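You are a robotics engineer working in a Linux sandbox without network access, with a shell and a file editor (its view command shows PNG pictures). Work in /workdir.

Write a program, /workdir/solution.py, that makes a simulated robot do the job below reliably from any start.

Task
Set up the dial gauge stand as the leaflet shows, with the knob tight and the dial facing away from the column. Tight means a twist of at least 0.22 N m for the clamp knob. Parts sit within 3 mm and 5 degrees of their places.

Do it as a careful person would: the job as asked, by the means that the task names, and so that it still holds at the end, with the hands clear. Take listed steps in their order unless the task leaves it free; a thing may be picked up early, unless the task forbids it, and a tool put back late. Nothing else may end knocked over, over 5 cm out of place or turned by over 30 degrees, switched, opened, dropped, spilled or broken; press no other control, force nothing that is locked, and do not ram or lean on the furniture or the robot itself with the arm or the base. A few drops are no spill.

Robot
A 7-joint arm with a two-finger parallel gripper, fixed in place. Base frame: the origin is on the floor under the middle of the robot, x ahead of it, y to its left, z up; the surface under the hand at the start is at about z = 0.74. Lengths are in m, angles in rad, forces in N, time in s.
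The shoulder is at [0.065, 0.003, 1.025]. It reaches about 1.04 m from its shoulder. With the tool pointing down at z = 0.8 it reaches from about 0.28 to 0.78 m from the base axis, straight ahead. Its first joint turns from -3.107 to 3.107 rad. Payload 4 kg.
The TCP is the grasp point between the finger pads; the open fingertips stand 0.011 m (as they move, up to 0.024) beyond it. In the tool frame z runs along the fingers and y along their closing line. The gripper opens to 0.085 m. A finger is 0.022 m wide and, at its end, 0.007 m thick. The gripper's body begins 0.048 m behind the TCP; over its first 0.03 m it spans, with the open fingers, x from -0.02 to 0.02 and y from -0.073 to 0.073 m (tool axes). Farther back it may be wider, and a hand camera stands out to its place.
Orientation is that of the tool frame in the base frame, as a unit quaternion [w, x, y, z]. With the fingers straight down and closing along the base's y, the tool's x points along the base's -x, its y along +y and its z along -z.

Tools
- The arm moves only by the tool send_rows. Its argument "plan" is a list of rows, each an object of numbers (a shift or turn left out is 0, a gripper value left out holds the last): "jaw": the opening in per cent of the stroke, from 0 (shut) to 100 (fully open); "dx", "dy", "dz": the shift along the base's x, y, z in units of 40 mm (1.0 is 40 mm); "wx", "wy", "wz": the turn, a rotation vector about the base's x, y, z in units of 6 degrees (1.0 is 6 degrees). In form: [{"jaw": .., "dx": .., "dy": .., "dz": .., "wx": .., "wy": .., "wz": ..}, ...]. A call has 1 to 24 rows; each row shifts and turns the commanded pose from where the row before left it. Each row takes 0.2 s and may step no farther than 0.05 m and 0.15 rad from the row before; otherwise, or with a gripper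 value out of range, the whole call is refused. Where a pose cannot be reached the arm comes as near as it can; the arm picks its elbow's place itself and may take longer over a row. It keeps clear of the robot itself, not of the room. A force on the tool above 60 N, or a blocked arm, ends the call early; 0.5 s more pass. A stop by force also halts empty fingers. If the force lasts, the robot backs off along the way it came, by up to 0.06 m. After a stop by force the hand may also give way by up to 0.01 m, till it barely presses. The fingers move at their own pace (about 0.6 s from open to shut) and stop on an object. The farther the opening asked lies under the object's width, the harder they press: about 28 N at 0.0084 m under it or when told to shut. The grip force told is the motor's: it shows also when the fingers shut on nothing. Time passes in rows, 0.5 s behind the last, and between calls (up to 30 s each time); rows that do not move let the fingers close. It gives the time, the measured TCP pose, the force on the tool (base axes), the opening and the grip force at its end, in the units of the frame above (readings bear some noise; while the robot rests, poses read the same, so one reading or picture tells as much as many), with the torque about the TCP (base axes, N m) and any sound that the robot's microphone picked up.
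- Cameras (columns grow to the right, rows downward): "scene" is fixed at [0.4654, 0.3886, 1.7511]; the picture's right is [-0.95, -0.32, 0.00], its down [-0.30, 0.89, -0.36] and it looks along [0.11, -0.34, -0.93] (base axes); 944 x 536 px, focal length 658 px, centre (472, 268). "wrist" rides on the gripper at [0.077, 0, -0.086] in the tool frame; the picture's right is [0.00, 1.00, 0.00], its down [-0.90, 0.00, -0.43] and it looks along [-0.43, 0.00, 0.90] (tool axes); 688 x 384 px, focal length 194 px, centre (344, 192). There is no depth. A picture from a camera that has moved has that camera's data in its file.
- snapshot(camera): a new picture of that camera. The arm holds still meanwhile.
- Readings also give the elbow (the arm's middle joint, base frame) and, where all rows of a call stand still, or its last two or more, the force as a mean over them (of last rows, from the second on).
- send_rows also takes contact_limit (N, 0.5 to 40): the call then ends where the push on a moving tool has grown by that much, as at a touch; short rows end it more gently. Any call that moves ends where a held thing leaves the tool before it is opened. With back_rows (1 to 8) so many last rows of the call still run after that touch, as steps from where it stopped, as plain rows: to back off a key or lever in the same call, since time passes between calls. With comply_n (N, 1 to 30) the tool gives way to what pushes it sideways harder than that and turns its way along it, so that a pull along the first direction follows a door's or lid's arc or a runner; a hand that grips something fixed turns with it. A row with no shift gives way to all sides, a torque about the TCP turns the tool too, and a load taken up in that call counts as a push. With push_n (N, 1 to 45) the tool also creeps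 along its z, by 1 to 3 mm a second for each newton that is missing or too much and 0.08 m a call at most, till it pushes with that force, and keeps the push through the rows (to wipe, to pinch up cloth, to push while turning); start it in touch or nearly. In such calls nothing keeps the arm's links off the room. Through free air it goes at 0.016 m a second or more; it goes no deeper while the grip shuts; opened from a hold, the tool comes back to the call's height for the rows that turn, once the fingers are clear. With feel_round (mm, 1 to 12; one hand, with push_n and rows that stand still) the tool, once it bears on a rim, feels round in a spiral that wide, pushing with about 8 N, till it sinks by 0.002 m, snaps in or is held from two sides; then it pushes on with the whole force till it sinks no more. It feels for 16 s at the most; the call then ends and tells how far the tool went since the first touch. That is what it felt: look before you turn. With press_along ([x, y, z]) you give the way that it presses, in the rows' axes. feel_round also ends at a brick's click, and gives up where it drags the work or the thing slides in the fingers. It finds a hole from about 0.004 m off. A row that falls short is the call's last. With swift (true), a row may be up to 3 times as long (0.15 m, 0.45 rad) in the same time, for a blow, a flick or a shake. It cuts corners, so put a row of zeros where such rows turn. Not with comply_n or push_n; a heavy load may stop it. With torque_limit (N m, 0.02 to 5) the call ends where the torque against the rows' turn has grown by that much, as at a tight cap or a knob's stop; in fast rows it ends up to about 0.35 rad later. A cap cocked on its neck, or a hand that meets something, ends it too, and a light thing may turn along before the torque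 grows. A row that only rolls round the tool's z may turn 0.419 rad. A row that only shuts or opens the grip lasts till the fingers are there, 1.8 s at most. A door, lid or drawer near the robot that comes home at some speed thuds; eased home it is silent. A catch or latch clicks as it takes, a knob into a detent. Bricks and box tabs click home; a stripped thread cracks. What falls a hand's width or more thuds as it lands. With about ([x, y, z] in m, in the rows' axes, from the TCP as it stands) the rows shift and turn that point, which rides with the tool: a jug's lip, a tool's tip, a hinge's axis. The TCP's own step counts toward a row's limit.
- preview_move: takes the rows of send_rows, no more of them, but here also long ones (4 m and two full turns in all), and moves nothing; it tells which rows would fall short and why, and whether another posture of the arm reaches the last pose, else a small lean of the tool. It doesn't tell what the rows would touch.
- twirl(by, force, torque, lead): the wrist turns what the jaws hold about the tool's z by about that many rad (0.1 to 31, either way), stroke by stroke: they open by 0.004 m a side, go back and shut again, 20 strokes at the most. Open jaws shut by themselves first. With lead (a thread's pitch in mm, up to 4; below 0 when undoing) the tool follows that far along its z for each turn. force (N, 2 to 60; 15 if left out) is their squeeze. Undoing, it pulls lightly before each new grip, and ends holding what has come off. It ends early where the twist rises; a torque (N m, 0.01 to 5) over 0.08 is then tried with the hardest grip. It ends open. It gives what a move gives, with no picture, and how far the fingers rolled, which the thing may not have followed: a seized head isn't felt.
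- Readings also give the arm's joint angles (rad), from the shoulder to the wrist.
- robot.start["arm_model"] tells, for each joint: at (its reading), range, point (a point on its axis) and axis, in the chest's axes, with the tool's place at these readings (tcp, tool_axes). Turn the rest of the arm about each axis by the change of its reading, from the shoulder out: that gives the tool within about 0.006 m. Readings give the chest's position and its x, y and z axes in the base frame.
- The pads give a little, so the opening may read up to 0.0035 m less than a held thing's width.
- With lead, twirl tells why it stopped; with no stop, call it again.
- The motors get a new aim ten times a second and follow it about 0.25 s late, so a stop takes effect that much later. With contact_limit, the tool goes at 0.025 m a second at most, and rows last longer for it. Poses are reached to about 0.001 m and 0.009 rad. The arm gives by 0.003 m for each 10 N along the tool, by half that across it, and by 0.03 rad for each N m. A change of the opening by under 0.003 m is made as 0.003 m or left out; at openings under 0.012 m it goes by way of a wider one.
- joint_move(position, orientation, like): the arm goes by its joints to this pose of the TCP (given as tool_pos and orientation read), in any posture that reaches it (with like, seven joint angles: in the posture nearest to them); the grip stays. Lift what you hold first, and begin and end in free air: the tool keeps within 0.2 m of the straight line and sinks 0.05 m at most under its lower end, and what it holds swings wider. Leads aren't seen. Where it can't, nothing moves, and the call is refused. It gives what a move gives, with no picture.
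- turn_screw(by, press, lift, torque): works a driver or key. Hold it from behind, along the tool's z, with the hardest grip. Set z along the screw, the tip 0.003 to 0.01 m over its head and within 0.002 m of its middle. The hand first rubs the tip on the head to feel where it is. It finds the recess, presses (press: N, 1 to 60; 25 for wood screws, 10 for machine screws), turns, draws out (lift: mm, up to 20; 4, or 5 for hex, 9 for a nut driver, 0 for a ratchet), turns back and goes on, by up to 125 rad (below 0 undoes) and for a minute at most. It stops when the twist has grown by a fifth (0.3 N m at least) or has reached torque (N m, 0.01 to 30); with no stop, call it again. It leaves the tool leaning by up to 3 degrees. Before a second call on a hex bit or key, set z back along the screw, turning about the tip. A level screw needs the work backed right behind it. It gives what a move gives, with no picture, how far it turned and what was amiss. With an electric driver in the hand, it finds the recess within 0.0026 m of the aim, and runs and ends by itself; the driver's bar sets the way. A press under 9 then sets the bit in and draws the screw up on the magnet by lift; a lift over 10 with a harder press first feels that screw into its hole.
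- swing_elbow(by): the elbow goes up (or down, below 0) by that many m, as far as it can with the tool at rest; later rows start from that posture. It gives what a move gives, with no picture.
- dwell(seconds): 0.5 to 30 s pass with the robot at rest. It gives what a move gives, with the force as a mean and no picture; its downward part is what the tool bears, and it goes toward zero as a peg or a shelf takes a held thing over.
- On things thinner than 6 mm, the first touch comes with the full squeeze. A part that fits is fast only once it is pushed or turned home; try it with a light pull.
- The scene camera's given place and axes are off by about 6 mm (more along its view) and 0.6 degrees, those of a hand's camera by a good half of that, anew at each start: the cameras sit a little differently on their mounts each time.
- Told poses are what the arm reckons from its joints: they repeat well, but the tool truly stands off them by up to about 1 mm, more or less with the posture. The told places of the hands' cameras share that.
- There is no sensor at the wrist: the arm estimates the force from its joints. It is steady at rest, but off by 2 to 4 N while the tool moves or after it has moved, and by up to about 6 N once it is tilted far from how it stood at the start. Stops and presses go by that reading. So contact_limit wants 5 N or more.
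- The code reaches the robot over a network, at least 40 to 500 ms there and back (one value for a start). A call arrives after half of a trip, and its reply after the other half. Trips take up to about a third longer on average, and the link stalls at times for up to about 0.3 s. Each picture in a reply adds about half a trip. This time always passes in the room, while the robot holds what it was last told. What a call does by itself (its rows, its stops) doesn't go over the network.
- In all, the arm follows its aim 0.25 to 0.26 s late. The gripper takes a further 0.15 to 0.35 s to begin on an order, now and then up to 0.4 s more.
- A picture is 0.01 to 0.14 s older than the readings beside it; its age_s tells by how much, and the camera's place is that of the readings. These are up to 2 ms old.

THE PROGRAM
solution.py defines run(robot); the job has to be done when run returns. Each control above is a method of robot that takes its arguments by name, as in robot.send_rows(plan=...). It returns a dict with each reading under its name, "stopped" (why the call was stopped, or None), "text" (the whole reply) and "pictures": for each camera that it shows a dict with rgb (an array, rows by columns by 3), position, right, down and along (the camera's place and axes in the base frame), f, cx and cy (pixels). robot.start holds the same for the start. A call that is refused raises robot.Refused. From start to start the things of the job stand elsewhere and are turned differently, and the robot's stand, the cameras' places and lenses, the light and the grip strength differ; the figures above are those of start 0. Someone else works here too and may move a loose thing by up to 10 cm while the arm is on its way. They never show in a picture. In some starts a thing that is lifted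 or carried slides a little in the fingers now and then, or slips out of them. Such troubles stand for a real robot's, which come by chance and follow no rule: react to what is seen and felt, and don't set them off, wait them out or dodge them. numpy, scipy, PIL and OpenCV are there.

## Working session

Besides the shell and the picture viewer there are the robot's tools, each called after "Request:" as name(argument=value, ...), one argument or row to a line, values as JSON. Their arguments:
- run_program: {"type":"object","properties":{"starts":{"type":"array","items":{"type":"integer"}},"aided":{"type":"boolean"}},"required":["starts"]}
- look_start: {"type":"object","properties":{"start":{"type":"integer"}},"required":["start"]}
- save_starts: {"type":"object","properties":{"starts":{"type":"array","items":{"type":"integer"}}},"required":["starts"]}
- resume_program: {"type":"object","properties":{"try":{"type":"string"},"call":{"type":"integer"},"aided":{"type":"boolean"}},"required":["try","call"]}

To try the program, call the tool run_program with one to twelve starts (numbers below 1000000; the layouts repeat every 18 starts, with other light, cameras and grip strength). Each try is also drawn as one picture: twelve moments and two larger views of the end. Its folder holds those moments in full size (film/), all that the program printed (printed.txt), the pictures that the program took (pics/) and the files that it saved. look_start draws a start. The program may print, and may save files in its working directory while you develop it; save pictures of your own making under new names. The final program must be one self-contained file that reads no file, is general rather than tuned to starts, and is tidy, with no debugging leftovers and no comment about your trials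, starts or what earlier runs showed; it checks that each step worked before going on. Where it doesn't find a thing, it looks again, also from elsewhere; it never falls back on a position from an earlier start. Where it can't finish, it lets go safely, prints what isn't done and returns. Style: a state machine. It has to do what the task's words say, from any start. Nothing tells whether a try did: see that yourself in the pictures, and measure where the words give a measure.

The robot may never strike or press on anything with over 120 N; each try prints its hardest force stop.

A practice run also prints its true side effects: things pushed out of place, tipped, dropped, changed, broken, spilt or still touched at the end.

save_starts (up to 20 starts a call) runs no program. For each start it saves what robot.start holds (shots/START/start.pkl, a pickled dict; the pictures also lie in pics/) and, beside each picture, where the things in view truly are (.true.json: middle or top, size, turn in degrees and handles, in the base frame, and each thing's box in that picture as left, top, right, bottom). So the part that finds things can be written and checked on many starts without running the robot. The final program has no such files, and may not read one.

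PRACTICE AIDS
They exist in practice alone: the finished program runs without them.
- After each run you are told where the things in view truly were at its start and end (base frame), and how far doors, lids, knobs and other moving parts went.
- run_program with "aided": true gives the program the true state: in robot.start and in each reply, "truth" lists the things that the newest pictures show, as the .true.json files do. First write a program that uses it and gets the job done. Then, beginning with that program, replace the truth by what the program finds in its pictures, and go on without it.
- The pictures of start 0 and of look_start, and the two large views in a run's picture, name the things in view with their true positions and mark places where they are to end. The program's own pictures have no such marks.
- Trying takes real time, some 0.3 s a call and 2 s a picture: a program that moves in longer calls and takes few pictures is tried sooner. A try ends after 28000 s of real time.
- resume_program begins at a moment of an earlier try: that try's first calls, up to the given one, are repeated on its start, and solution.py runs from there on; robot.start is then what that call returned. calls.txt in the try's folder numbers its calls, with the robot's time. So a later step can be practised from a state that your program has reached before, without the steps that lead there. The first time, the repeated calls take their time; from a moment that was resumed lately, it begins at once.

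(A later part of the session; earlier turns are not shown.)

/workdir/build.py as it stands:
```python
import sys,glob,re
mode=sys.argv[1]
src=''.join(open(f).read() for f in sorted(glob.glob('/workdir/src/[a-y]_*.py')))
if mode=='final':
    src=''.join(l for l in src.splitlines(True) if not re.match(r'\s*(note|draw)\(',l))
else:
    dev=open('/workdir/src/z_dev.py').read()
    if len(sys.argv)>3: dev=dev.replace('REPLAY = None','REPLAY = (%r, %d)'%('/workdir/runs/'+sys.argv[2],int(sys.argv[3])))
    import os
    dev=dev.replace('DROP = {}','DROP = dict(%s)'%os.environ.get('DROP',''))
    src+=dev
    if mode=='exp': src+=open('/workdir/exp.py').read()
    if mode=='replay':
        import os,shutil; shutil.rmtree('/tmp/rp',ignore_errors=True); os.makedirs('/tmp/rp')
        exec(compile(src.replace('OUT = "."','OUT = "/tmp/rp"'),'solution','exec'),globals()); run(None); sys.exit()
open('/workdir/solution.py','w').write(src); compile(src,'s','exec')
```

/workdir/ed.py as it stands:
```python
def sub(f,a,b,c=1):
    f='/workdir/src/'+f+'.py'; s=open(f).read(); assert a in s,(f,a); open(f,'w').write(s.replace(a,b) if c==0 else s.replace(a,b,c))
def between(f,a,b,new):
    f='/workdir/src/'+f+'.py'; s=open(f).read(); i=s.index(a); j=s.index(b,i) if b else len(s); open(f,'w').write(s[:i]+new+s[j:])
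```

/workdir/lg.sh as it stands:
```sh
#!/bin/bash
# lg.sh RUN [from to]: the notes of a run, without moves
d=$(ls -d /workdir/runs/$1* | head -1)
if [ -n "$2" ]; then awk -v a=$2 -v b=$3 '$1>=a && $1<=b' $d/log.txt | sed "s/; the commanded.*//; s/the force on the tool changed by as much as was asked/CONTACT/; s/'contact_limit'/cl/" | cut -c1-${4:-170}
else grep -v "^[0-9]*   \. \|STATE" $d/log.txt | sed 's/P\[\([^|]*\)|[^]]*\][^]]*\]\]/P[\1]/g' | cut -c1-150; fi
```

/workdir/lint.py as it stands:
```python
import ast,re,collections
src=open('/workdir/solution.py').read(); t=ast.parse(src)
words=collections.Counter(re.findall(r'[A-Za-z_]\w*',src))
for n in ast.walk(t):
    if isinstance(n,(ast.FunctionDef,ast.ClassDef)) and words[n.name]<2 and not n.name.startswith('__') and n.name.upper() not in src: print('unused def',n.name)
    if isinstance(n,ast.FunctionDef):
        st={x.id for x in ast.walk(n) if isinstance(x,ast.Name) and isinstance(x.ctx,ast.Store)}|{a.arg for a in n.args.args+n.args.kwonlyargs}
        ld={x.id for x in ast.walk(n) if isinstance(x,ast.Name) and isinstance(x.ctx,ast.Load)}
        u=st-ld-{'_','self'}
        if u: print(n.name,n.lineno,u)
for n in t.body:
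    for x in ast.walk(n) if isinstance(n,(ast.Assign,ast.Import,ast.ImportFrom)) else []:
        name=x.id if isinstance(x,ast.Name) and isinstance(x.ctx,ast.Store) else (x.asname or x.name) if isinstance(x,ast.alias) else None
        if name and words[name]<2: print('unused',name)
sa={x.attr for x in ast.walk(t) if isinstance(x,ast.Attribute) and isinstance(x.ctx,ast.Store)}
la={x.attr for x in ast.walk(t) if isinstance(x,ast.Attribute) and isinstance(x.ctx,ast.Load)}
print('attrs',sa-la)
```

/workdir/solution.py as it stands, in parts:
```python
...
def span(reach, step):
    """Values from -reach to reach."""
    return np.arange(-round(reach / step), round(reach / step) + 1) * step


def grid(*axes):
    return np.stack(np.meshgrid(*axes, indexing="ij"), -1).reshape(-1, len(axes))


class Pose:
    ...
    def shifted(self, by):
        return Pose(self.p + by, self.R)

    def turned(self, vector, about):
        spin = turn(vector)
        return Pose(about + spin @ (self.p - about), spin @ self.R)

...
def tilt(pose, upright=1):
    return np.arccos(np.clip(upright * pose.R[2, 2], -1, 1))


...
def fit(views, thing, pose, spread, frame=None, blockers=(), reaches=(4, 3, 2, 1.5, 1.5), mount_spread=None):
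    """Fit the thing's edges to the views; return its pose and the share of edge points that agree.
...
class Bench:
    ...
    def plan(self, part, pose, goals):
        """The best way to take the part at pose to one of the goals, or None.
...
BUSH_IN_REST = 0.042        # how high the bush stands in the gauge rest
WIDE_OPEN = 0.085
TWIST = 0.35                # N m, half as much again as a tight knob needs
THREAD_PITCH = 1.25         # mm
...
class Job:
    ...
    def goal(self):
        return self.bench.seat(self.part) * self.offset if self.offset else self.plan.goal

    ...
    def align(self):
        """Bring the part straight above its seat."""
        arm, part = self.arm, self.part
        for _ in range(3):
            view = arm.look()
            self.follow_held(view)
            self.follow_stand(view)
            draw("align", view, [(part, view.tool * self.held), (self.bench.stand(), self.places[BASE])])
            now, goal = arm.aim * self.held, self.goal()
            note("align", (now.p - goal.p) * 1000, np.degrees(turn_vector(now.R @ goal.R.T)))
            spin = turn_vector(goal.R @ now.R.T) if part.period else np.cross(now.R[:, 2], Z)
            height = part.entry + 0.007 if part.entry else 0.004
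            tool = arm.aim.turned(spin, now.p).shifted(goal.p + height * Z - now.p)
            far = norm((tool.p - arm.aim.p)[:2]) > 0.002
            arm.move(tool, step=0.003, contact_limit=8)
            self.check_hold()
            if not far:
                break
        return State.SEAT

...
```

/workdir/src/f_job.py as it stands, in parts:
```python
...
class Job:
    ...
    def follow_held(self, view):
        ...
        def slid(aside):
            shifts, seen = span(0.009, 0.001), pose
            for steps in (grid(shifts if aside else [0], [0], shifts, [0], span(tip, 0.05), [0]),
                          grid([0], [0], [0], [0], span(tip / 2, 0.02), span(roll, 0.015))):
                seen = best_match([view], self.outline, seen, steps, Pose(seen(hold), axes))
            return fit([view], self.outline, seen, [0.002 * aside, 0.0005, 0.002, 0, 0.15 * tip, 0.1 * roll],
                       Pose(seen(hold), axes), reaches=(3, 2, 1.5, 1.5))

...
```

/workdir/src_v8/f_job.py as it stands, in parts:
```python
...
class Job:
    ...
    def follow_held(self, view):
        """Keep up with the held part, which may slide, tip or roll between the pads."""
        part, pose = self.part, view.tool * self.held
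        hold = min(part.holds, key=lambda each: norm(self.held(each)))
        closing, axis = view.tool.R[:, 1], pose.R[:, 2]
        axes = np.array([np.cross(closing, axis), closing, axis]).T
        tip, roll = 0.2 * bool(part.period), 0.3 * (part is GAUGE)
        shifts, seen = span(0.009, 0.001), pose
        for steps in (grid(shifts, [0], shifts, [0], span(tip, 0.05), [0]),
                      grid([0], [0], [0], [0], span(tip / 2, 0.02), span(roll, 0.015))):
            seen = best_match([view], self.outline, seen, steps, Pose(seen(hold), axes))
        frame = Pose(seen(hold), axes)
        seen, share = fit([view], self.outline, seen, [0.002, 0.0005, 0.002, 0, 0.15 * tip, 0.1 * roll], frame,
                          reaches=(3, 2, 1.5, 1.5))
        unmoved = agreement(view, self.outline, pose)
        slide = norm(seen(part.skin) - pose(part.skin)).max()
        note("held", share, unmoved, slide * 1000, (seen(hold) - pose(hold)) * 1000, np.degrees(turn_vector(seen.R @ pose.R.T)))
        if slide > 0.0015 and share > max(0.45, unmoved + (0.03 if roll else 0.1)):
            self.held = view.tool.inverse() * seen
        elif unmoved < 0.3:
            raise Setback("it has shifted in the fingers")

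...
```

```bash
cd /workdir && cp src_v8/f_job.py src/f_job.py && python - <<'E'
from ed import *
sub('f_job','''        shifts, seen = span(0.009, 0.001), pose
        for steps in (grid(shifts, [0], shifts, [0], span(tip, 0.05), [0]),
''','''        aside = bool(part.period) or tilt(self.plan.pose) > 0.1     # a round part that was taken upright only sinks
        seen = pose
        for steps in (grid(span(0.009 * aside, 0.001), [0], span(0.009, 0.001), [0], span(tip, 0.05), [0]),
''')
sub('f_job','''        seen, share = fit([view], self.outline, seen, [0.002, 0.0005, 0.002, 0, 0.15 * tip, 0.1 * roll], frame,
''','''        seen, share = fit([view], self.outline, seen, [0.002 * aside, 0.0005, 0.002, 0, 0.15 * tip, 0.1 * roll], frame,
''')
E
for r in 202:75 213:125 ; do python build.py replay 033_start${r%:*} ${r#*:} >/dev/null 2>&1; echo == $r; grep -E " held |MISM" /tmp/rp/log.txt | cut -c1-150; done; python build.py final; python lint.py; awk 'length>120' solution.py; python build.py dev
```

```text
== 202:75
51 held 0.9268 0.9244 0.6674 [ 0.    0.27 -0.61] [0. 0. 0.]
71 held 0.8824 0.3924 2.131 [ 0.    0.05 -2.13] [0. 0. 0.]
== 213:125
80 held 0.8178 0.4559 3.137 [-0.   -0.05 -3.14] [0. 0. 0.]
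100 held 0.7931 0.7759 0.752 [-0.   -0.07 -0.75] [0. 0. 0.]
120 held 0.9493 0.6202 3.17 [-0.01  0.3  -3.16] [0. 0. 0.]
edges 534 {'eye', 'step'}
attrs set()
```

Request:
run_program(
  starts=[214,232,250,202,221,222,223,224,225,226,227,228],
)

```text
start 214: the program ran to its end; ended at 632 s after 222 calls; force stops 0; side effects: none; picture: runs/037_start214/film.png
truly, at the start (base frame, m): grooved anvil middle [0.783, 0.366, 0.747], turned -126.0 degrees; setting cylinder middle [0.582, 0.291, 0.75], turned -19.0 degrees; height sleeve middle [0.681, 0.241, 0.766], turned 86.0 degrees; gauge bracket middle [0.564, 0.15, 0.751], turned -124.0 degrees; flanged bush middle [0.74, -0.059, 0.796], turned -117.0 degrees; dial gauge middle [0.655, -0.263, 0.75], turned -54.0 degrees; clamp knob middle [0.616, 0.04, 0.751], turned 114.0 degrees
truly, at the end (base frame, m): grooved anvil middle [0.703, 0.09, 0.787], turned 176.0 degrees; setting cylinder middle [0.704, 0.089, 0.804], turned -50.0 degrees; height sleeve middle [0.763, 0.09, 0.806], turned 71.0 degrees; gauge bracket middle [0.744, 0.09, 0.843], turned -90.0 degrees; flanged bush middle [0.703, 0.09, 0.848], turned -117.0 degrees; dial gauge middle [0.703, 0.09, 0.873], turned -90.0 degrees; clamp knob middle [0.763, 0.09, 0.865], turned 13.0 degrees; granite stand base middle [0.735, 0.09, 0.8], turned -90.0 degrees; gauge rest middle [0.726, -0.085, 0.767], turned -117.0 degrees; gauge stand leaflet middle [0.974, 0.182, 0.873], turned -93.0 degrees
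Setback with the gauge bracket: it is not in the fingers.
The stand is set up.

start 232: the program ran to its end; ended at 555 s after 201 calls; force stops 0; side effects: none; picture: runs/037_start232/film.png
truly, at the start (base frame, m): grooved anvil middle [0.783, 0.366, 0.747], turned -126.0 degrees; setting cylinder middle [0.582, 0.291, 0.75], turned -19.0 degrees; height sleeve middle [0.681, 0.241, 0.766], turned 86.0 degrees; gauge bracket middle [0.564, 0.15, 0.751], turned -124.0 degrees; flanged bush middle [0.74, -0.058, 0.796], turned -116.0 degrees; dial gauge middle [0.655, -0.263, 0.75], turned -54.0 degrees; clamp knob middle [0.616, 0.04, 0.751], turned 114.0 degrees
truly, at the end (base frame, m): grooved anvil middle [0.703, 0.09, 0.787], turned 176.0 degrees; setting cylinder middle [0.704, 0.091, 0.804], turned -49.0 degrees; height sleeve middle [0.763, 0.09, 0.806], turned 72.0 degrees; gauge bracket middle [0.744, 0.09, 0.843], turned -90.0 degrees; flanged bush middle [0.703, 0.09, 0.848], turned -116.0 degrees; dial gauge middle [0.703, 0.09, 0.873], turned -90.0 degrees; clamp knob middle [0.763, 0.09, 0.865], turned -15.0 degrees; granite stand base middle [0.735, 0.09, 0.8], turned -90.0 degrees; gauge rest middle [0.726, -0.085, 0.767], turned -116.0 degrees; gauge stand leaflet middle [0.974, 0.182, 0.873], turned -93.0 degrees
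The stand is set up.

start 250: the program ran to its end; ended at 675 s after 221 calls; force stops 0; side effects: none; picture: runs/037_start250/film.png
truly, at the start (base frame, m): grooved anvil middle [0.783, 0.366, 0.747], turned -126.0 degrees; setting cylinder middle [0.582, 0.291, 0.75], turned -19.0 degrees; height sleeve middle [0.681, 0.241, 0.766], turned 86.0 degrees; gauge bracket middle [0.564, 0.15, 0.751], turned -124.0 degrees; flanged bush middle [0.74, -0.058, 0.796], turned -116.0 degrees; dial gauge middle [0.655, -0.263, 0.75], turned -54.0 degrees; clamp knob middle [0.616, 0.04, 0.751], turned 114.0 degrees
truly, at the end (base frame, m): grooved anvil middle [0.703, 0.091, 0.787], turned 176.0 degrees; setting cylinder middle [0.705, 0.089, 0.804], turned -34.0 degrees; height sleeve middle [0.763, 0.09, 0.806], turned 71.0 degrees; gauge bracket middle [0.744, 0.09, 0.843], turned -90.0 degrees; flanged bush middle [0.703, 0.09, 0.848], turned -106.0 degrees; dial gauge middle [0.703, 0.09, 0.873], turned -90.0 degrees; clamp knob middle [0.763, 0.09, 0.865], turned -22.0 degrees; granite stand base middle [0.735, 0.09, 0.8], turned -90.0 degrees; gauge rest middle [0.726, -0.085, 0.767], turned -116.0 degrees; gauge stand leaflet middle [0.974, 0.182, 0.873], turned -93.0 degrees
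Setback with the setting cylinder: it is not in the fingers.
The stand is set up.

start 202: the program ran to its end; ended at 724 s after 258 calls; force stops 0; side effects: none; picture: runs/037_start202/film.png
truly, at the start (base frame, m): grooved anvil middle [0.608, 0.263, 0.747], turned -126.0 degrees; setting cylinder middle [0.57, 0.199, 0.75], turned -65.0 degrees; height sleeve middle [0.556, -0.098, 0.766], turned -24.0 degrees; gauge bracket middle [0.744, 0.257, 0.751], turned -41.0 degrees; flanged bush middle [0.755, -0.109, 0.796], turned -79.0 degrees; dial gauge middle [0.581, 0.03, 0.75], turned -15.0 degrees; clamp knob middle [0.8, 0.093, 0.751], turned -147.0 degrees; granite stand base middle [0.685, 0.04, 0.8], turned -90.0 degrees
truly, at the end (base frame, m): grooved anvil middle [0.653, 0.04, 0.787], turned -157.0 degrees; setting cylinder middle [0.654, 0.041, 0.804], turned -80.0 degrees; height sleeve middle [0.713, 0.04, 0.806], turned -10.0 degrees; gauge bracket middle [0.694, 0.04, 0.843], turned -90.0 degrees; flanged bush middle [0.653, 0.04, 0.848], turned -67.0 degrees; dial gauge middle [0.653, 0.04, 0.873], turned -90.0 degrees; clamp knob middle [0.713, 0.04, 0.865], turned 103.0 degrees; granite stand base middle [0.685, 0.04, 0.8], turned -90.0 degrees; gauge rest middle [0.761, -0.139, 0.767], turned -79.0 degrees; gauge stand leaflet middle [0.946, 0.028, 0.873], turned -90.0 degrees
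The stand is set up.

start 221: the program ran to its end; ended at 703 s after 231 calls; force stops 0; side effects: none; picture: runs/037_start221/film.png
truly, at the start (base frame, m): grooved anvil middle [0.701, 0.345, 0.747], turned 94.0 degrees; setting cylinder middle [0.709, 0.285, 0.75], turned 118.0 degrees; height sleeve middle [0.514, 0.098, 0.766], turned -48.0 degrees; gauge bracket middle [0.616, 0.324, 0.751], turned -22.0 degrees; flanged bush middle [0.741, -0.133, 0.796], turned -64.0 degrees; dial gauge middle [0.635, -0.209, 0.75], turned -61.0 degrees; clamp knob middle [0.551, -0.07, 0.751], turned 118.0 degrees; granite stand base middle [0.685, 0.09, 0.8], turned -90.0 degrees; gauge rest middle [0.754, -0.16, 0.767], turned -64.0 degrees
truly, at the end (base frame, m): grooved anvil middle [0.653, 0.09, 0.787], turned 63.0 degrees; setting cylinder middle [0.653, 0.09, 0.804], turned 89.0 degrees; height sleeve middle [0.713, 0.09, 0.806], turned -63.0 degrees; gauge bracket middle [0.694, 0.09, 0.843], turned -90.0 degrees; flanged bush middle [0.653, 0.091, 0.848], turned -46.0 degrees; dial gauge middle [0.653, 0.091, 0.873], turned -90.0 degrees; clamp knob middle [0.713, 0.09, 0.865], turned 19.0 degrees; granite stand base middle [0.685, 0.09, 0.8], turned -90.0 degrees; gauge stand leaflet middle [0.942, 0.047, 0.873], turned -89.0 degrees; gauge rest middle [0.754, -0.16, 0.767], turned -64.0 degrees
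The stand is set up.

start 222: the program ran to its end; ended at 724 s after 257 calls; force stops 0; side effects: none; picture: runs/037_start222/film.png
truly, at the start (base frame, m): grooved anvil middle [0.537, 0.144, 0.747], turned 96.0 degrees; setting cylinder middle [0.744, 0.304, 0.75], turned -155.0 degrees; height sleeve middle [0.508, 0.063, 0.766], turned 90.0 degrees; gauge bracket middle [0.723, 0.502, 0.751], turned -39.0 degrees; flanged bush middle [0.695, -0.108, 0.796], turned -117.0 degrees; dial gauge middle [0.782, 0.007, 0.75], turned -38.0 degrees; clamp knob middle [0.557, 0.253, 0.751], turned -47.0 degrees; granite stand base middle [0.685, 0.14, 0.8], turned -90.0 degrees; gauge rest middle [0.682, -0.135, 0.767], turned -117.0 degrees; gauge stand leaflet middle [0.945, 0.151, 0.873], turned -90.0 degrees
truly, at the end (base frame, m): grooved anvil middle [0.653, 0.14, 0.787], turned 69.0 degrees; setting cylinder middle [0.654, 0.141, 0.804], turned 176.0 degrees; height sleeve middle [0.713, 0.141, 0.806], turned 76.0 degrees; gauge bracket middle [0.694, 0.14, 0.843], turned -90.0 degrees; flanged bush middle [0.653, 0.14, 0.848], turned -105.0 degrees; dial gauge middle [0.653, 0.14, 0.873], turned -90.0 degrees; clamp knob middle [0.713, 0.14, 0.865], turned 163.0 degrees; granite stand base middle [0.685, 0.14, 0.8], turned -90.0 degrees; gauge stand leaflet middle [0.945, 0.151, 0.873], turned -90.0 degrees; gauge rest middle [0.682, -0.135, 0.767], turned -117.0 degrees
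The stand is set up.

start 223: the program ran to its end; ended at 775 s after 257 calls; force stops 0; side effects: none; picture: runs/037_start223/film.png
truly, at the start (base frame, m): grooved anvil middle [0.635, 0.307, 0.747], turned 44.0 degrees; setting cylinder middle [0.515, 0.44, 0.75], turned 16.0 degrees; height sleeve middle [0.711, 0.306, 0.766], turned 33.0 degrees; gauge bracket middle [0.759, 0.502, 0.751], turned 136.0 degrees; flanged bush middle [0.762, -0.038, 0.796], turned -85.0 degrees; dial gauge middle [0.611, -0.054, 0.75], turned -119.0 degrees; clamp knob middle [0.716, -0.156, 0.751], turned -165.0 degrees; gauge rest middle [0.765, -0.068, 0.767], turned -85.0 degrees
truly, at the end (base frame, m): grooved anvil middle [0.653, 0.14, 0.787], turned 31.0 degrees; setting cylinder middle [0.653, 0.14, 0.804], turned -29.0 degrees; height sleeve middle [0.713, 0.14, 0.806], turned 4.0 degrees; gauge bracket middle [0.694, 0.14, 0.843], turned -90.0 degrees; flanged bush middle [0.653, 0.141, 0.848], turned -84.0 degrees; dial gauge middle [0.653, 0.141, 0.873], turned -91.0 degrees; clamp knob middle [0.713, 0.14, 0.865], turned 87.0 degrees; granite stand base middle [0.685, 0.14, 0.8], turned -90.0 degrees; gauge rest middle [0.765, -0.068, 0.767], turned -85.0 degrees; gauge stand leaflet middle [0.936, 0.134, 0.873], turned -98.0 degrees
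The stand is set up.

start 224: the program ran to its end; ended at 684 s after 226 calls; force stops 0; side effects: none; picture: runs/037_start224/film.png
truly, at the start (base frame, m): grooved anvil middle [0.692, 0.215, 0.747], turned 15.0 degrees; setting cylinder middle [0.818, 0.067, 0.75], turned -164.0 degrees; height sleeve middle [0.545, 0.126, 0.766], turned 113.0 degrees; gauge bracket middle [0.444, 0.267, 0.751], turned -73.0 degrees; flanged bush middle [0.626, -0.156, 0.796], turned -105.0 degrees; dial gauge middle [0.746, -0.146, 0.75], turned 10.0 degrees; clamp knob middle [0.554, -0.074, 0.751], turned 91.0 degrees
truly, at the end (base frame, m): grooved anvil middle [0.653, 0.04, 0.787], turned 0.0 degrees; setting cylinder middle [0.653, 0.04, 0.804], turned -162.0 degrees; height sleeve middle [0.713, 0.04, 0.806], turned 98.0 degrees; gauge bracket middle [0.694, 0.04, 0.843], turned -90.0 degrees; flanged bush middle [0.653, 0.04, 0.848], turned -90.0 degrees; dial gauge middle [0.653, 0.04, 0.873], turned -90.0 degrees; clamp knob middle [0.713, 0.04, 0.865], turned -6.0 degrees; granite stand base middle [0.685, 0.04, 0.8], turned -90.0 degrees; gauge rest middle [0.618, -0.185, 0.767], turned -105.0 degrees; gauge stand leaflet middle [0.961, 0.054, 0.873], turned -89.0 degrees
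The stand is set up.

start 225: the program ran to its end; ended at 600 s after 205 calls; force stops 0; side effects: none; picture: runs/037_start225/film.png
truly, at the start (base frame, m): grooved anvil middle [0.652, 0.226, 0.747], turned 113.0 degrees; setting cylinder middle [0.609, 0.299, 0.75], turned -87.0 degrees; height sleeve middle [0.529, 0.298, 0.766], turned -89.0 degrees; gauge bracket middle [0.496, 0.129, 0.751], turned 97.0 degrees; flanged bush middle [0.789, -0.142, 0.796], turned -120.0 degrees; dial gauge middle [0.562, -0.234, 0.75], turned -42.0 degrees; clamp knob middle [0.467, 0.0, 0.751], turned -143.0 degrees; granite stand base middle [0.685, 0.04, 0.8], turned -90.0 degrees; gauge rest middle [0.775, -0.168, 0.767], turned -120.0 degrees
truly, at the end (base frame, m): grooved anvil middle [0.653, 0.04, 0.787], turned 99.0 degrees; setting cylinder middle [0.654, 0.04, 0.804], turned -117.0 degrees; height sleeve middle [0.713, 0.04, 0.806], turned -119.0 degrees; gauge bracket middle [0.694, 0.041, 0.843], turned -91.0 degrees; flanged bush middle [0.653, 0.041, 0.848], turned -106.0 degrees; dial gauge middle [0.653, 0.041, 0.873], turned -90.0 degrees; clamp knob middle [0.713, 0.04, 0.865], turned 92.0 degrees; granite stand base middle [0.685, 0.04, 0.8], turned -90.0 degrees; gauge rest middle [0.775, -0.168, 0.767], turned -120.0 degrees; gauge stand leaflet middle [0.95, -0.089, 0.873], turned -89.0 degrees
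The stand is set up.

start 226: the program ran to its end; ended at 559 s after 206 calls; force stops 0; side effects: none; picture: runs/037_start226/film.png
truly, at the start (base frame, m): grooved anvil middle [0.524, -0.059, 0.747], turned -137.0 degrees; setting cylinder middle [0.806, 0.225, 0.75], turned 53.0 degrees; height sleeve middle [0.531, 0.068, 0.766], turned 44.0 degrees; gauge bracket middle [0.644, 0.272, 0.751], turned -41.0 degrees; flanged bush middle [0.749, -0.204, 0.796], turned -83.0 degrees; dial gauge middle [0.556, -0.202, 0.75], turned 124.0 degrees; clamp knob middle [0.657, -0.265, 0.751], turned -86.0 degrees
truly, at the end (base frame, m): grooved anvil middle [0.653, -0.01, 0.787], turned -137.0 degrees; setting cylinder middle [0.653, -0.011, 0.804], turned 38.0 degrees; height sleeve middle [0.713, -0.01, 0.806], turned 30.0 degrees; gauge bracket middle [0.694, -0.01, 0.843], turned -90.0 degrees; flanged bush middle [0.653, -0.01, 0.848], turned -70.0 degrees; dial gauge middle [0.653, -0.01, 0.873], turned -90.0 degrees; clamp knob middle [0.713, -0.01, 0.865], turned 179.0 degrees; granite stand base middle [0.685, -0.01, 0.8], turned -90.0 degrees; gauge stand leaflet middle [0.923, -0.04, 0.873], turned -98.0 degrees; gauge rest middle [0.752, -0.234, 0.767], turned -83.0 degrees
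The stand is set up.

start 227: the program ran to its end; ended at 816 s after 283 calls; force stops 0; side effects: none; picture: runs/037_start227/film.png
truly, at the start (base frame, m): grooved anvil middle [0.505, -0.031, 0.747], turned 54.0 degrees; setting cylinder middle [0.492, 0.227, 0.75], turned -21.0 degrees; height sleeve middle [0.564, 0.206, 0.766], turned 45.0 degrees; gauge bracket middle [0.833, 0.285, 0.751], turned 151.0 degrees; flanged bush middle [0.607, -0.183, 0.796], turned -89.0 degrees; dial gauge middle [0.742, -0.101, 0.75], turned 117.0 degrees; clamp knob middle [0.413, -0.074, 0.751], turned 0.0 degrees; granite stand base middle [0.685, 0.04, 0.8], turned -90.0 degrees
truly, at the end (base frame, m): grooved anvil middle [0.653, 0.04, 0.787], turned 56.0 degrees; setting cylinder middle [0.654, 0.041, 0.804], turned -51.0 degrees; height sleeve middle [0.713, 0.041, 0.806], turned -109.0 degrees; gauge bracket middle [0.694, 0.04, 0.843], turned -90.0 degrees; flanged bush middle [0.653, 0.041, 0.848], turned -75.0 degrees; dial gauge middle [0.653, 0.041, 0.873], turned -90.0 degrees; clamp knob middle [0.713, 0.04, 0.865], turned -95.0 degrees; granite stand base middle [0.685, 0.04, 0.8], turned -90.0 degrees; gauge rest middle [0.607, -0.213, 0.767], turned -89.0 degrees; gauge stand leaflet middle [0.929, -0.075, 0.873], turned -91.0 degrees
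Setback with the height sleeve: it is not in the fingers.
Setback with the gauge bracket: it is not in the fingers.
The stand is set up.

start 228: the program ran to its end; ended at 682 s after 223 calls; force stops 0; side effects: none; picture: runs/037_start228/film.png
truly, at the start (base frame, m): grooved anvil middle [0.487, 0.177, 0.747], turned 150.0 degrees; setting cylinder middle [0.57, 0.113, 0.75], turned -111.0 degrees; height sleeve middle [0.776, -0.122, 0.766], turned 5.0 degrees; gauge bracket middle [0.663, 0.186, 0.751], turned -94.0 degrees; flanged bush middle [0.683, -0.109, 0.796], turned -115.0 degrees; dial gauge middle [0.754, -0.302, 0.75], turned -72.0 degrees; clamp knob middle [0.551, -0.095, 0.751], turned 125.0 degrees; granite stand base middle [0.685, 0.04, 0.8], turned -90.0 degrees; gauge rest middle [0.67, -0.137, 0.767], turned -115.0 degrees; gauge stand leaflet middle [0.934, 0.092, 0.873], turned -94.0 degrees
truly, at the end (base frame, m): grooved anvil middle [0.653, 0.04, 0.787], turned 120.0 degrees; setting cylinder middle [0.655, 0.04, 0.804], turned -126.0 degrees; height sleeve middle [0.713, 0.041, 0.806], turned 34.0 degrees; gauge bracket middle [0.694, 0.04, 0.843], turned -90.0 degrees; flanged bush middle [0.653, 0.04, 0.848], turned -105.0 degrees; dial gauge middle [0.653, 0.04, 0.873], turned -90.0 degrees; clamp knob middle [0.713, 0.04, 0.865], turned 21.0 degrees; granite stand base middle [0.685, 0.04, 0.8], turned -90.0 degrees; gauge rest middle [0.67, -0.137, 0.767], turned -115.0 degrees; gauge stand leaflet middle [0.934, 0.092, 0.873], turned -94.0 degrees
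The stand is set up.
```

```bash
cd /workdir && for s in 228 250; do n=$(grep -n "STATE GRASP setting" runs/037_start$s/log.txt | tail -1 | cut -d: -f2 | cut -d' ' -f1); ./lg.sh 037_start$s $((n-1)) $((n+16)) 170; echo; done; grep -H twirl runs/037_start{214,232,250,228}/log.txt | grep -v "  \. " | cut -c1-220
```

```text
60   . send_rows 3x[  0.   0. -50.] {cl: 10} [0.5694 0.113 0.7939] F [-0.4 -0.8 -0.4] w 0.0373 0.1 t 155.2 
61 hover 0.6528 0.2178 [-0.07 -0.21  0.  ] 0
61 STATE GRASP setting cylinder
62   . send_rows 1x[-0.1 -0.2  0. ]  [0.5696 0.1131 0.7944] F [-0.5 -0.7 -0.4] w 0.0373 0 t 156.9 
63   . send_rows 9x[  0.   0. -27.] {cl: 8} [0.5692 0.1129 0.7677] F [0.5 -0.5 0.2] w 0.0373 0 t 159.6 
64   . send_rows 1x[0 0 0]  [0.5691 0.113 0.7675] F [0.3 -0.3 0.2] w 0.0248 24.8 t 161.1 
65 grasped 0.8006 0.0248 [-0.61 -0.03  0.17] [0.11 0.01 0.05]
66   . send_rows 4x[ 0.  0. 25.]  [0.5688 0.1127 0.7924] F [0.3 -0.5 -2.3] w 0.0248 24.8 t 163.4 
66 STATE CARRY setting cylinder
67   . send_rows 3x[ 0.  0. 50.]  [0.5694 0.1128 0.8421] F [1 -0.7 -3.1] w 0.0248 24.9 t 165.6 
68   . joint_move   [0.6525 0.0395 0.8571] F [-0.1 -1.1 -1] w 0.0248 25 t 167.6 
69   . send_rows 1x[  0.   0. -20.] {cl: 10} [0.6528 0.0401 0.8367] F [0.2 -0.6 -0.3] w 0.0248 24.6 t 169.3 
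69 STATE ALIGN setting cylinder
70 held 0.9344 0.9016 1.165 [ 0.   -0.01  1.17] [0. 0. 0.]
70 stand 0.6661 [-0.03  0.18  0.  ] 0.09066
70 align [ 0.01 -0.05 16.  ] [ 0.    0.   -0.04]
71   . send_rows 5x[ -0.    0.1 -12. ] {cl: 8} [0.6526 0.04 0.825] F [1.5 -0.5 -0.5] w 0.0248 25.1 t 171.9 
71 STATE SEAT setting cylinder
72   . send_rows 7x[ 0.   0.  -7.5] {cl: 7} [0.6533 0.0404 0.8214] F [0.8 -0.5 4.2] w 0.0248 24.9 t 174.1 
72 seating -0.1002 [ 0.8 -0.5  4.2] [0.32 0.34 0.02]
72 seated -0.1002 [ 0.8 -0.5  4.2]
72 STATE RELEASE setting cylinder
73   . send_rows 1x[0 0 0]  [0.6533 0.0404 0.8214] F [1.5 -1.1 0] w 0.0368 0.1 t 176.3 
74   . send_rows 4x[ 0.6  0.2 30.2]  [0.6542 0.0399 0.8483] F [0.1 -0.6 -2.4] w 0.0368 0 t 177.9 
74 STATE CHECK setting cylinder
75 stand 0.7207 [0.1  0.04 0.  ] 0.0644
75 on seat setting cylinder 0.841 [ 0.87 -0.18  0.  ] [0. 0. 0.]
75 STATE CHOOSE setting cylinder
75 STATE APPROACH height sleeve
75 plan fit 0.3081 P[0.7742 -0.1220 0.7871|x [ 0.86 -0.5   0.13] z [ 0.11 -0.07 -0.99]] P[0.7105 0.0403 0.8271|x [0.99 0.   0.13] z [ 0.13  0.   -0.99]]
76   . send_rows 1x[0 0 0]  [0.654 0.0399 0.8478] F [0.1 -0.6 -2.3] w 0.0437 0.1 t 180.5 
77   . send_rows 3x[ 0.  0. 70.]  [0.6535 0.04 0.9182] F [0.8 -0.8 -1.6] w 0.0437 0 t 183.1 

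79   . send_rows 3x[  0.   0. -50.] {cl: 10} [0.6406 0.2252 0.7952] F [2.1 -0.9 -0.9] w 0.0371 0.2 t 208.1 
80 hover 0.7033 0.3355 [-0.27 -0.2   0.  ] 0
80 STATE GRASP setting cylinder
81   . send_rows 1x[-0.3 -0.2  0. ]  [0.6406 0.2252 0.7954] F [2 -1.1 -0.9] w 0.0371 0.1 t 209.8 
82   . send_rows 9x[  0.   0. -27.] {cl: 8} [0.6403 0.2249 0.7678] F [1.3 0.6 -1.6] w 0.0371 0.1 t 212.5 
83   . send_rows 1x[0 0 0]  [0.6404 0.2248 0.7678] F [1.9 1.6 -1.5] w 0.0246 36.8 t 214 
84 grasped 0.7126 0.0246 [-0.76 -1.01 -0.47] [ 0.11  0.   -0.11]
85   . send_rows 4x[ 0.  0. 25.]  [0.6397 0.225 0.7935] F [0.4 -0.2 -3.2] w 0.0246 36.7 t 216.3 
85 STATE CARRY setting cylinder
86   . send_rows 3x[ 0.  0. 50.]  [0.6395 0.2249 0.843] F [-0.3 0.6 -2.9] w 0.0246 36.4 t 218.6 
87   . joint_move   [0.7044 0.0896 0.8582] F [1.8 1.6 -1.2] w 0.0246 36.9 t 221 
88   . send_rows 1x[  0.   0. -20.] {cl: 10} [0.7041 0.0885 0.8384] F [-0.5 1.3 -2.3] w 0.0246 36.8 t 223.4 
88 STATE ALIGN setting cylinder
89 held 0.913 0.9608 0.4585 [ 0.   -0.44 -0.11] [0. 0. 0.]
89 stand 0.6595 [0.15 0.   0.  ] -0.002886
89 align [-0.06 -0.   16.  ] [-0. -0.  0.]
90   . send_rows 5x[  0.1   0.  -12. ] {cl: 8} [0.7038 0.0882 0.8256] F [0.6 -1.4 -2.4] w 0.0246 37.2 t 226 
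90 STATE SEAT setting cylinder
91   . send_rows 7x[ 0.   0.  -7.8] {cl: 7} [0.7048 0.0884 0.822] F [-2.2 -0.8 3.2] w 0.0246 37 t 228.4 
91 seating 0.1985 [-2.2 -0.8  3.2] [0.13 -0.15 0.21]
91 seated 0.1985 [-2.2 -0.8  3.2]
91 STATE RELEASE setting cylinder
92   . send_rows 1x[0 0 0]  [0.7048 0.0884 0.822] F [-0.7 -0.5 -1.2] w 0.0374 0 t 230.3 
93   . send_rows 4x[ 0.7 -0.3 31.5]  [0.7047 0.0885 0.8493] F [0.1 -0.1 -1.8] w 0.0374 0 t 232.7 
93 STATE CHECK setting cylinder
94 stand 0.7739 [0.17 0.02 0.  ] -0.1132
94 on seat setting cylinder 0.7027 [ 1.1  -0.59  0.  ] [0. 0. 0.]
94 STATE CHOOSE setting cylinder
94 STATE APPROACH height sleeve
94 plan fit 0.2886 P[0.6802 0.2402 0.7881|x [0.96 0.26 0.13] z [ 0.13  0.03 -0.99]] P[0.7618 0.0897 0.8281|x [ 0.99 -0.    0.13] z [ 0.13 -0.   -0.99]]
95   . send_rows 1x[0 0 0]  [0.7047 0.0885 0.8495] F [0 0 -1.9] w 0.0445 0.1 t 235 
96   . send_rows 1x[ 0.  0. 20.]  [0.7049 0.0886 0.8691] F [-0.3 0.8 -3.1] w 0.0445 0.1 t 237 

runs/037_start214/log.txt:156 twirl 9.006 None 0.482 [ 0.83 -0.31 -1.09]
runs/037_start214/log.txt:159 twirl 9.006 None 0.518 [ 1.63 -0.01 -1.49]
runs/037_start214/log.txt:162 twirl 9.006 None 0.515 [ 1.93  0.49 -1.49]
runs/037_start214/log.txt:165 twirl 6.161 the twist at the wrist rose to the torque asked for 0.513 [ 0.73 -0.21 -0.69]
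runs/037_start214/log.txt:168 twirl 0.384 the twist at the wrist rose to the torque asked for 0.508 [ 0.13 -0.11  0.61]
runs/037_start232/log.txt:135 twirl 9.006 None 0.476 [ 0.99  0.25 -1.68]
runs/037_start232/log.txt:138 twirl 9.006 None 0.543 [ 1.92 -0.03 -0.68]
runs/037_start232/log.txt:141 twirl 9.006 None 0.552 [ 0.92  0.67 -2.28]
runs/037_start232/log.txt:144 twirl 6.021 the twist at the wrist rose to the torque asked for 0.513 [ 0.42  0.07 -1.68]
runs/037_start232/log.txt:147 twirl 0.017 the twist at the wrist rose to the torque asked for 0.517 [-0.28  1.17  0.52]
runs/037_start250/log.txt:155 twirl 9.006 None 0.527 [ 0.5  -0.12 -0.79]
runs/037_start250/log.txt:158 twirl 9.006 None 0.464 [ 1.8  -0.12  0.11]
runs/037_start250/log.txt:161 twirl 9.006 None 0.49 [ 3.4   0.78 -1.69]
runs/037_start250/log.txt:164 twirl 6.039 the twist at the wrist rose to the torque asked for 0.483 [ 0.8  -0.12 -2.59]
runs/037_start250/log.txt:167 twirl 0.017 the twist at the wrist rose to the torque asked for 0.412 [1.   0.08 0.51]
runs/037_start228/log.txt:134 twirl 9.006 None 0.843 [ 0.31 -0.11  4.03]
runs/037_start228/log.txt:137 twirl 9.006 None 0.836 [ 0.91 -0.11 -1.57]
runs/037_start228/log.txt:140 twirl 9.006 None 0.803 [ 1.11 -0.41 -1.67]
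runs/037_start228/log.txt:143 twirl 6.213 the twist at the wrist rose to the torque asked for 0.82 [ 1.11  0.49 -0.37]
runs/037_start228/log.txt:146 twirl 0.017 the twist at the wrist rose to the torque asked for 0.824 [1.01 0.49 0.03]
```

```bash
cd /workdir && python - <<'E'
from ed import *
sub('f_job','''            height = part.entry + 0.007 if part.entry else 0.004
            tool = arm.aim.turned(spin, now.p).shifted(goal.p + height * Z - now.p)
''','''            above = (part.entry + 0.007) * Z if part.entry else 0.004 * Z - ARM_GIVE * X
            tool = arm.aim.turned(spin, now.p).shifted(goal.p + above - now.p)
''')
sub('f_job','''WIDE_OPEN = 0.085
''','''ARM_GIVE = 0.0006           # how far the hand yields forward as it sets down a part that has no guide
WIDE_OPEN = 0.085
''')
E
python build.py final; python lint.py; awk 'length>120' solution.py; python build.py dev
```

```text
edges 534 {'step', 'eye'}
attrs set()
```

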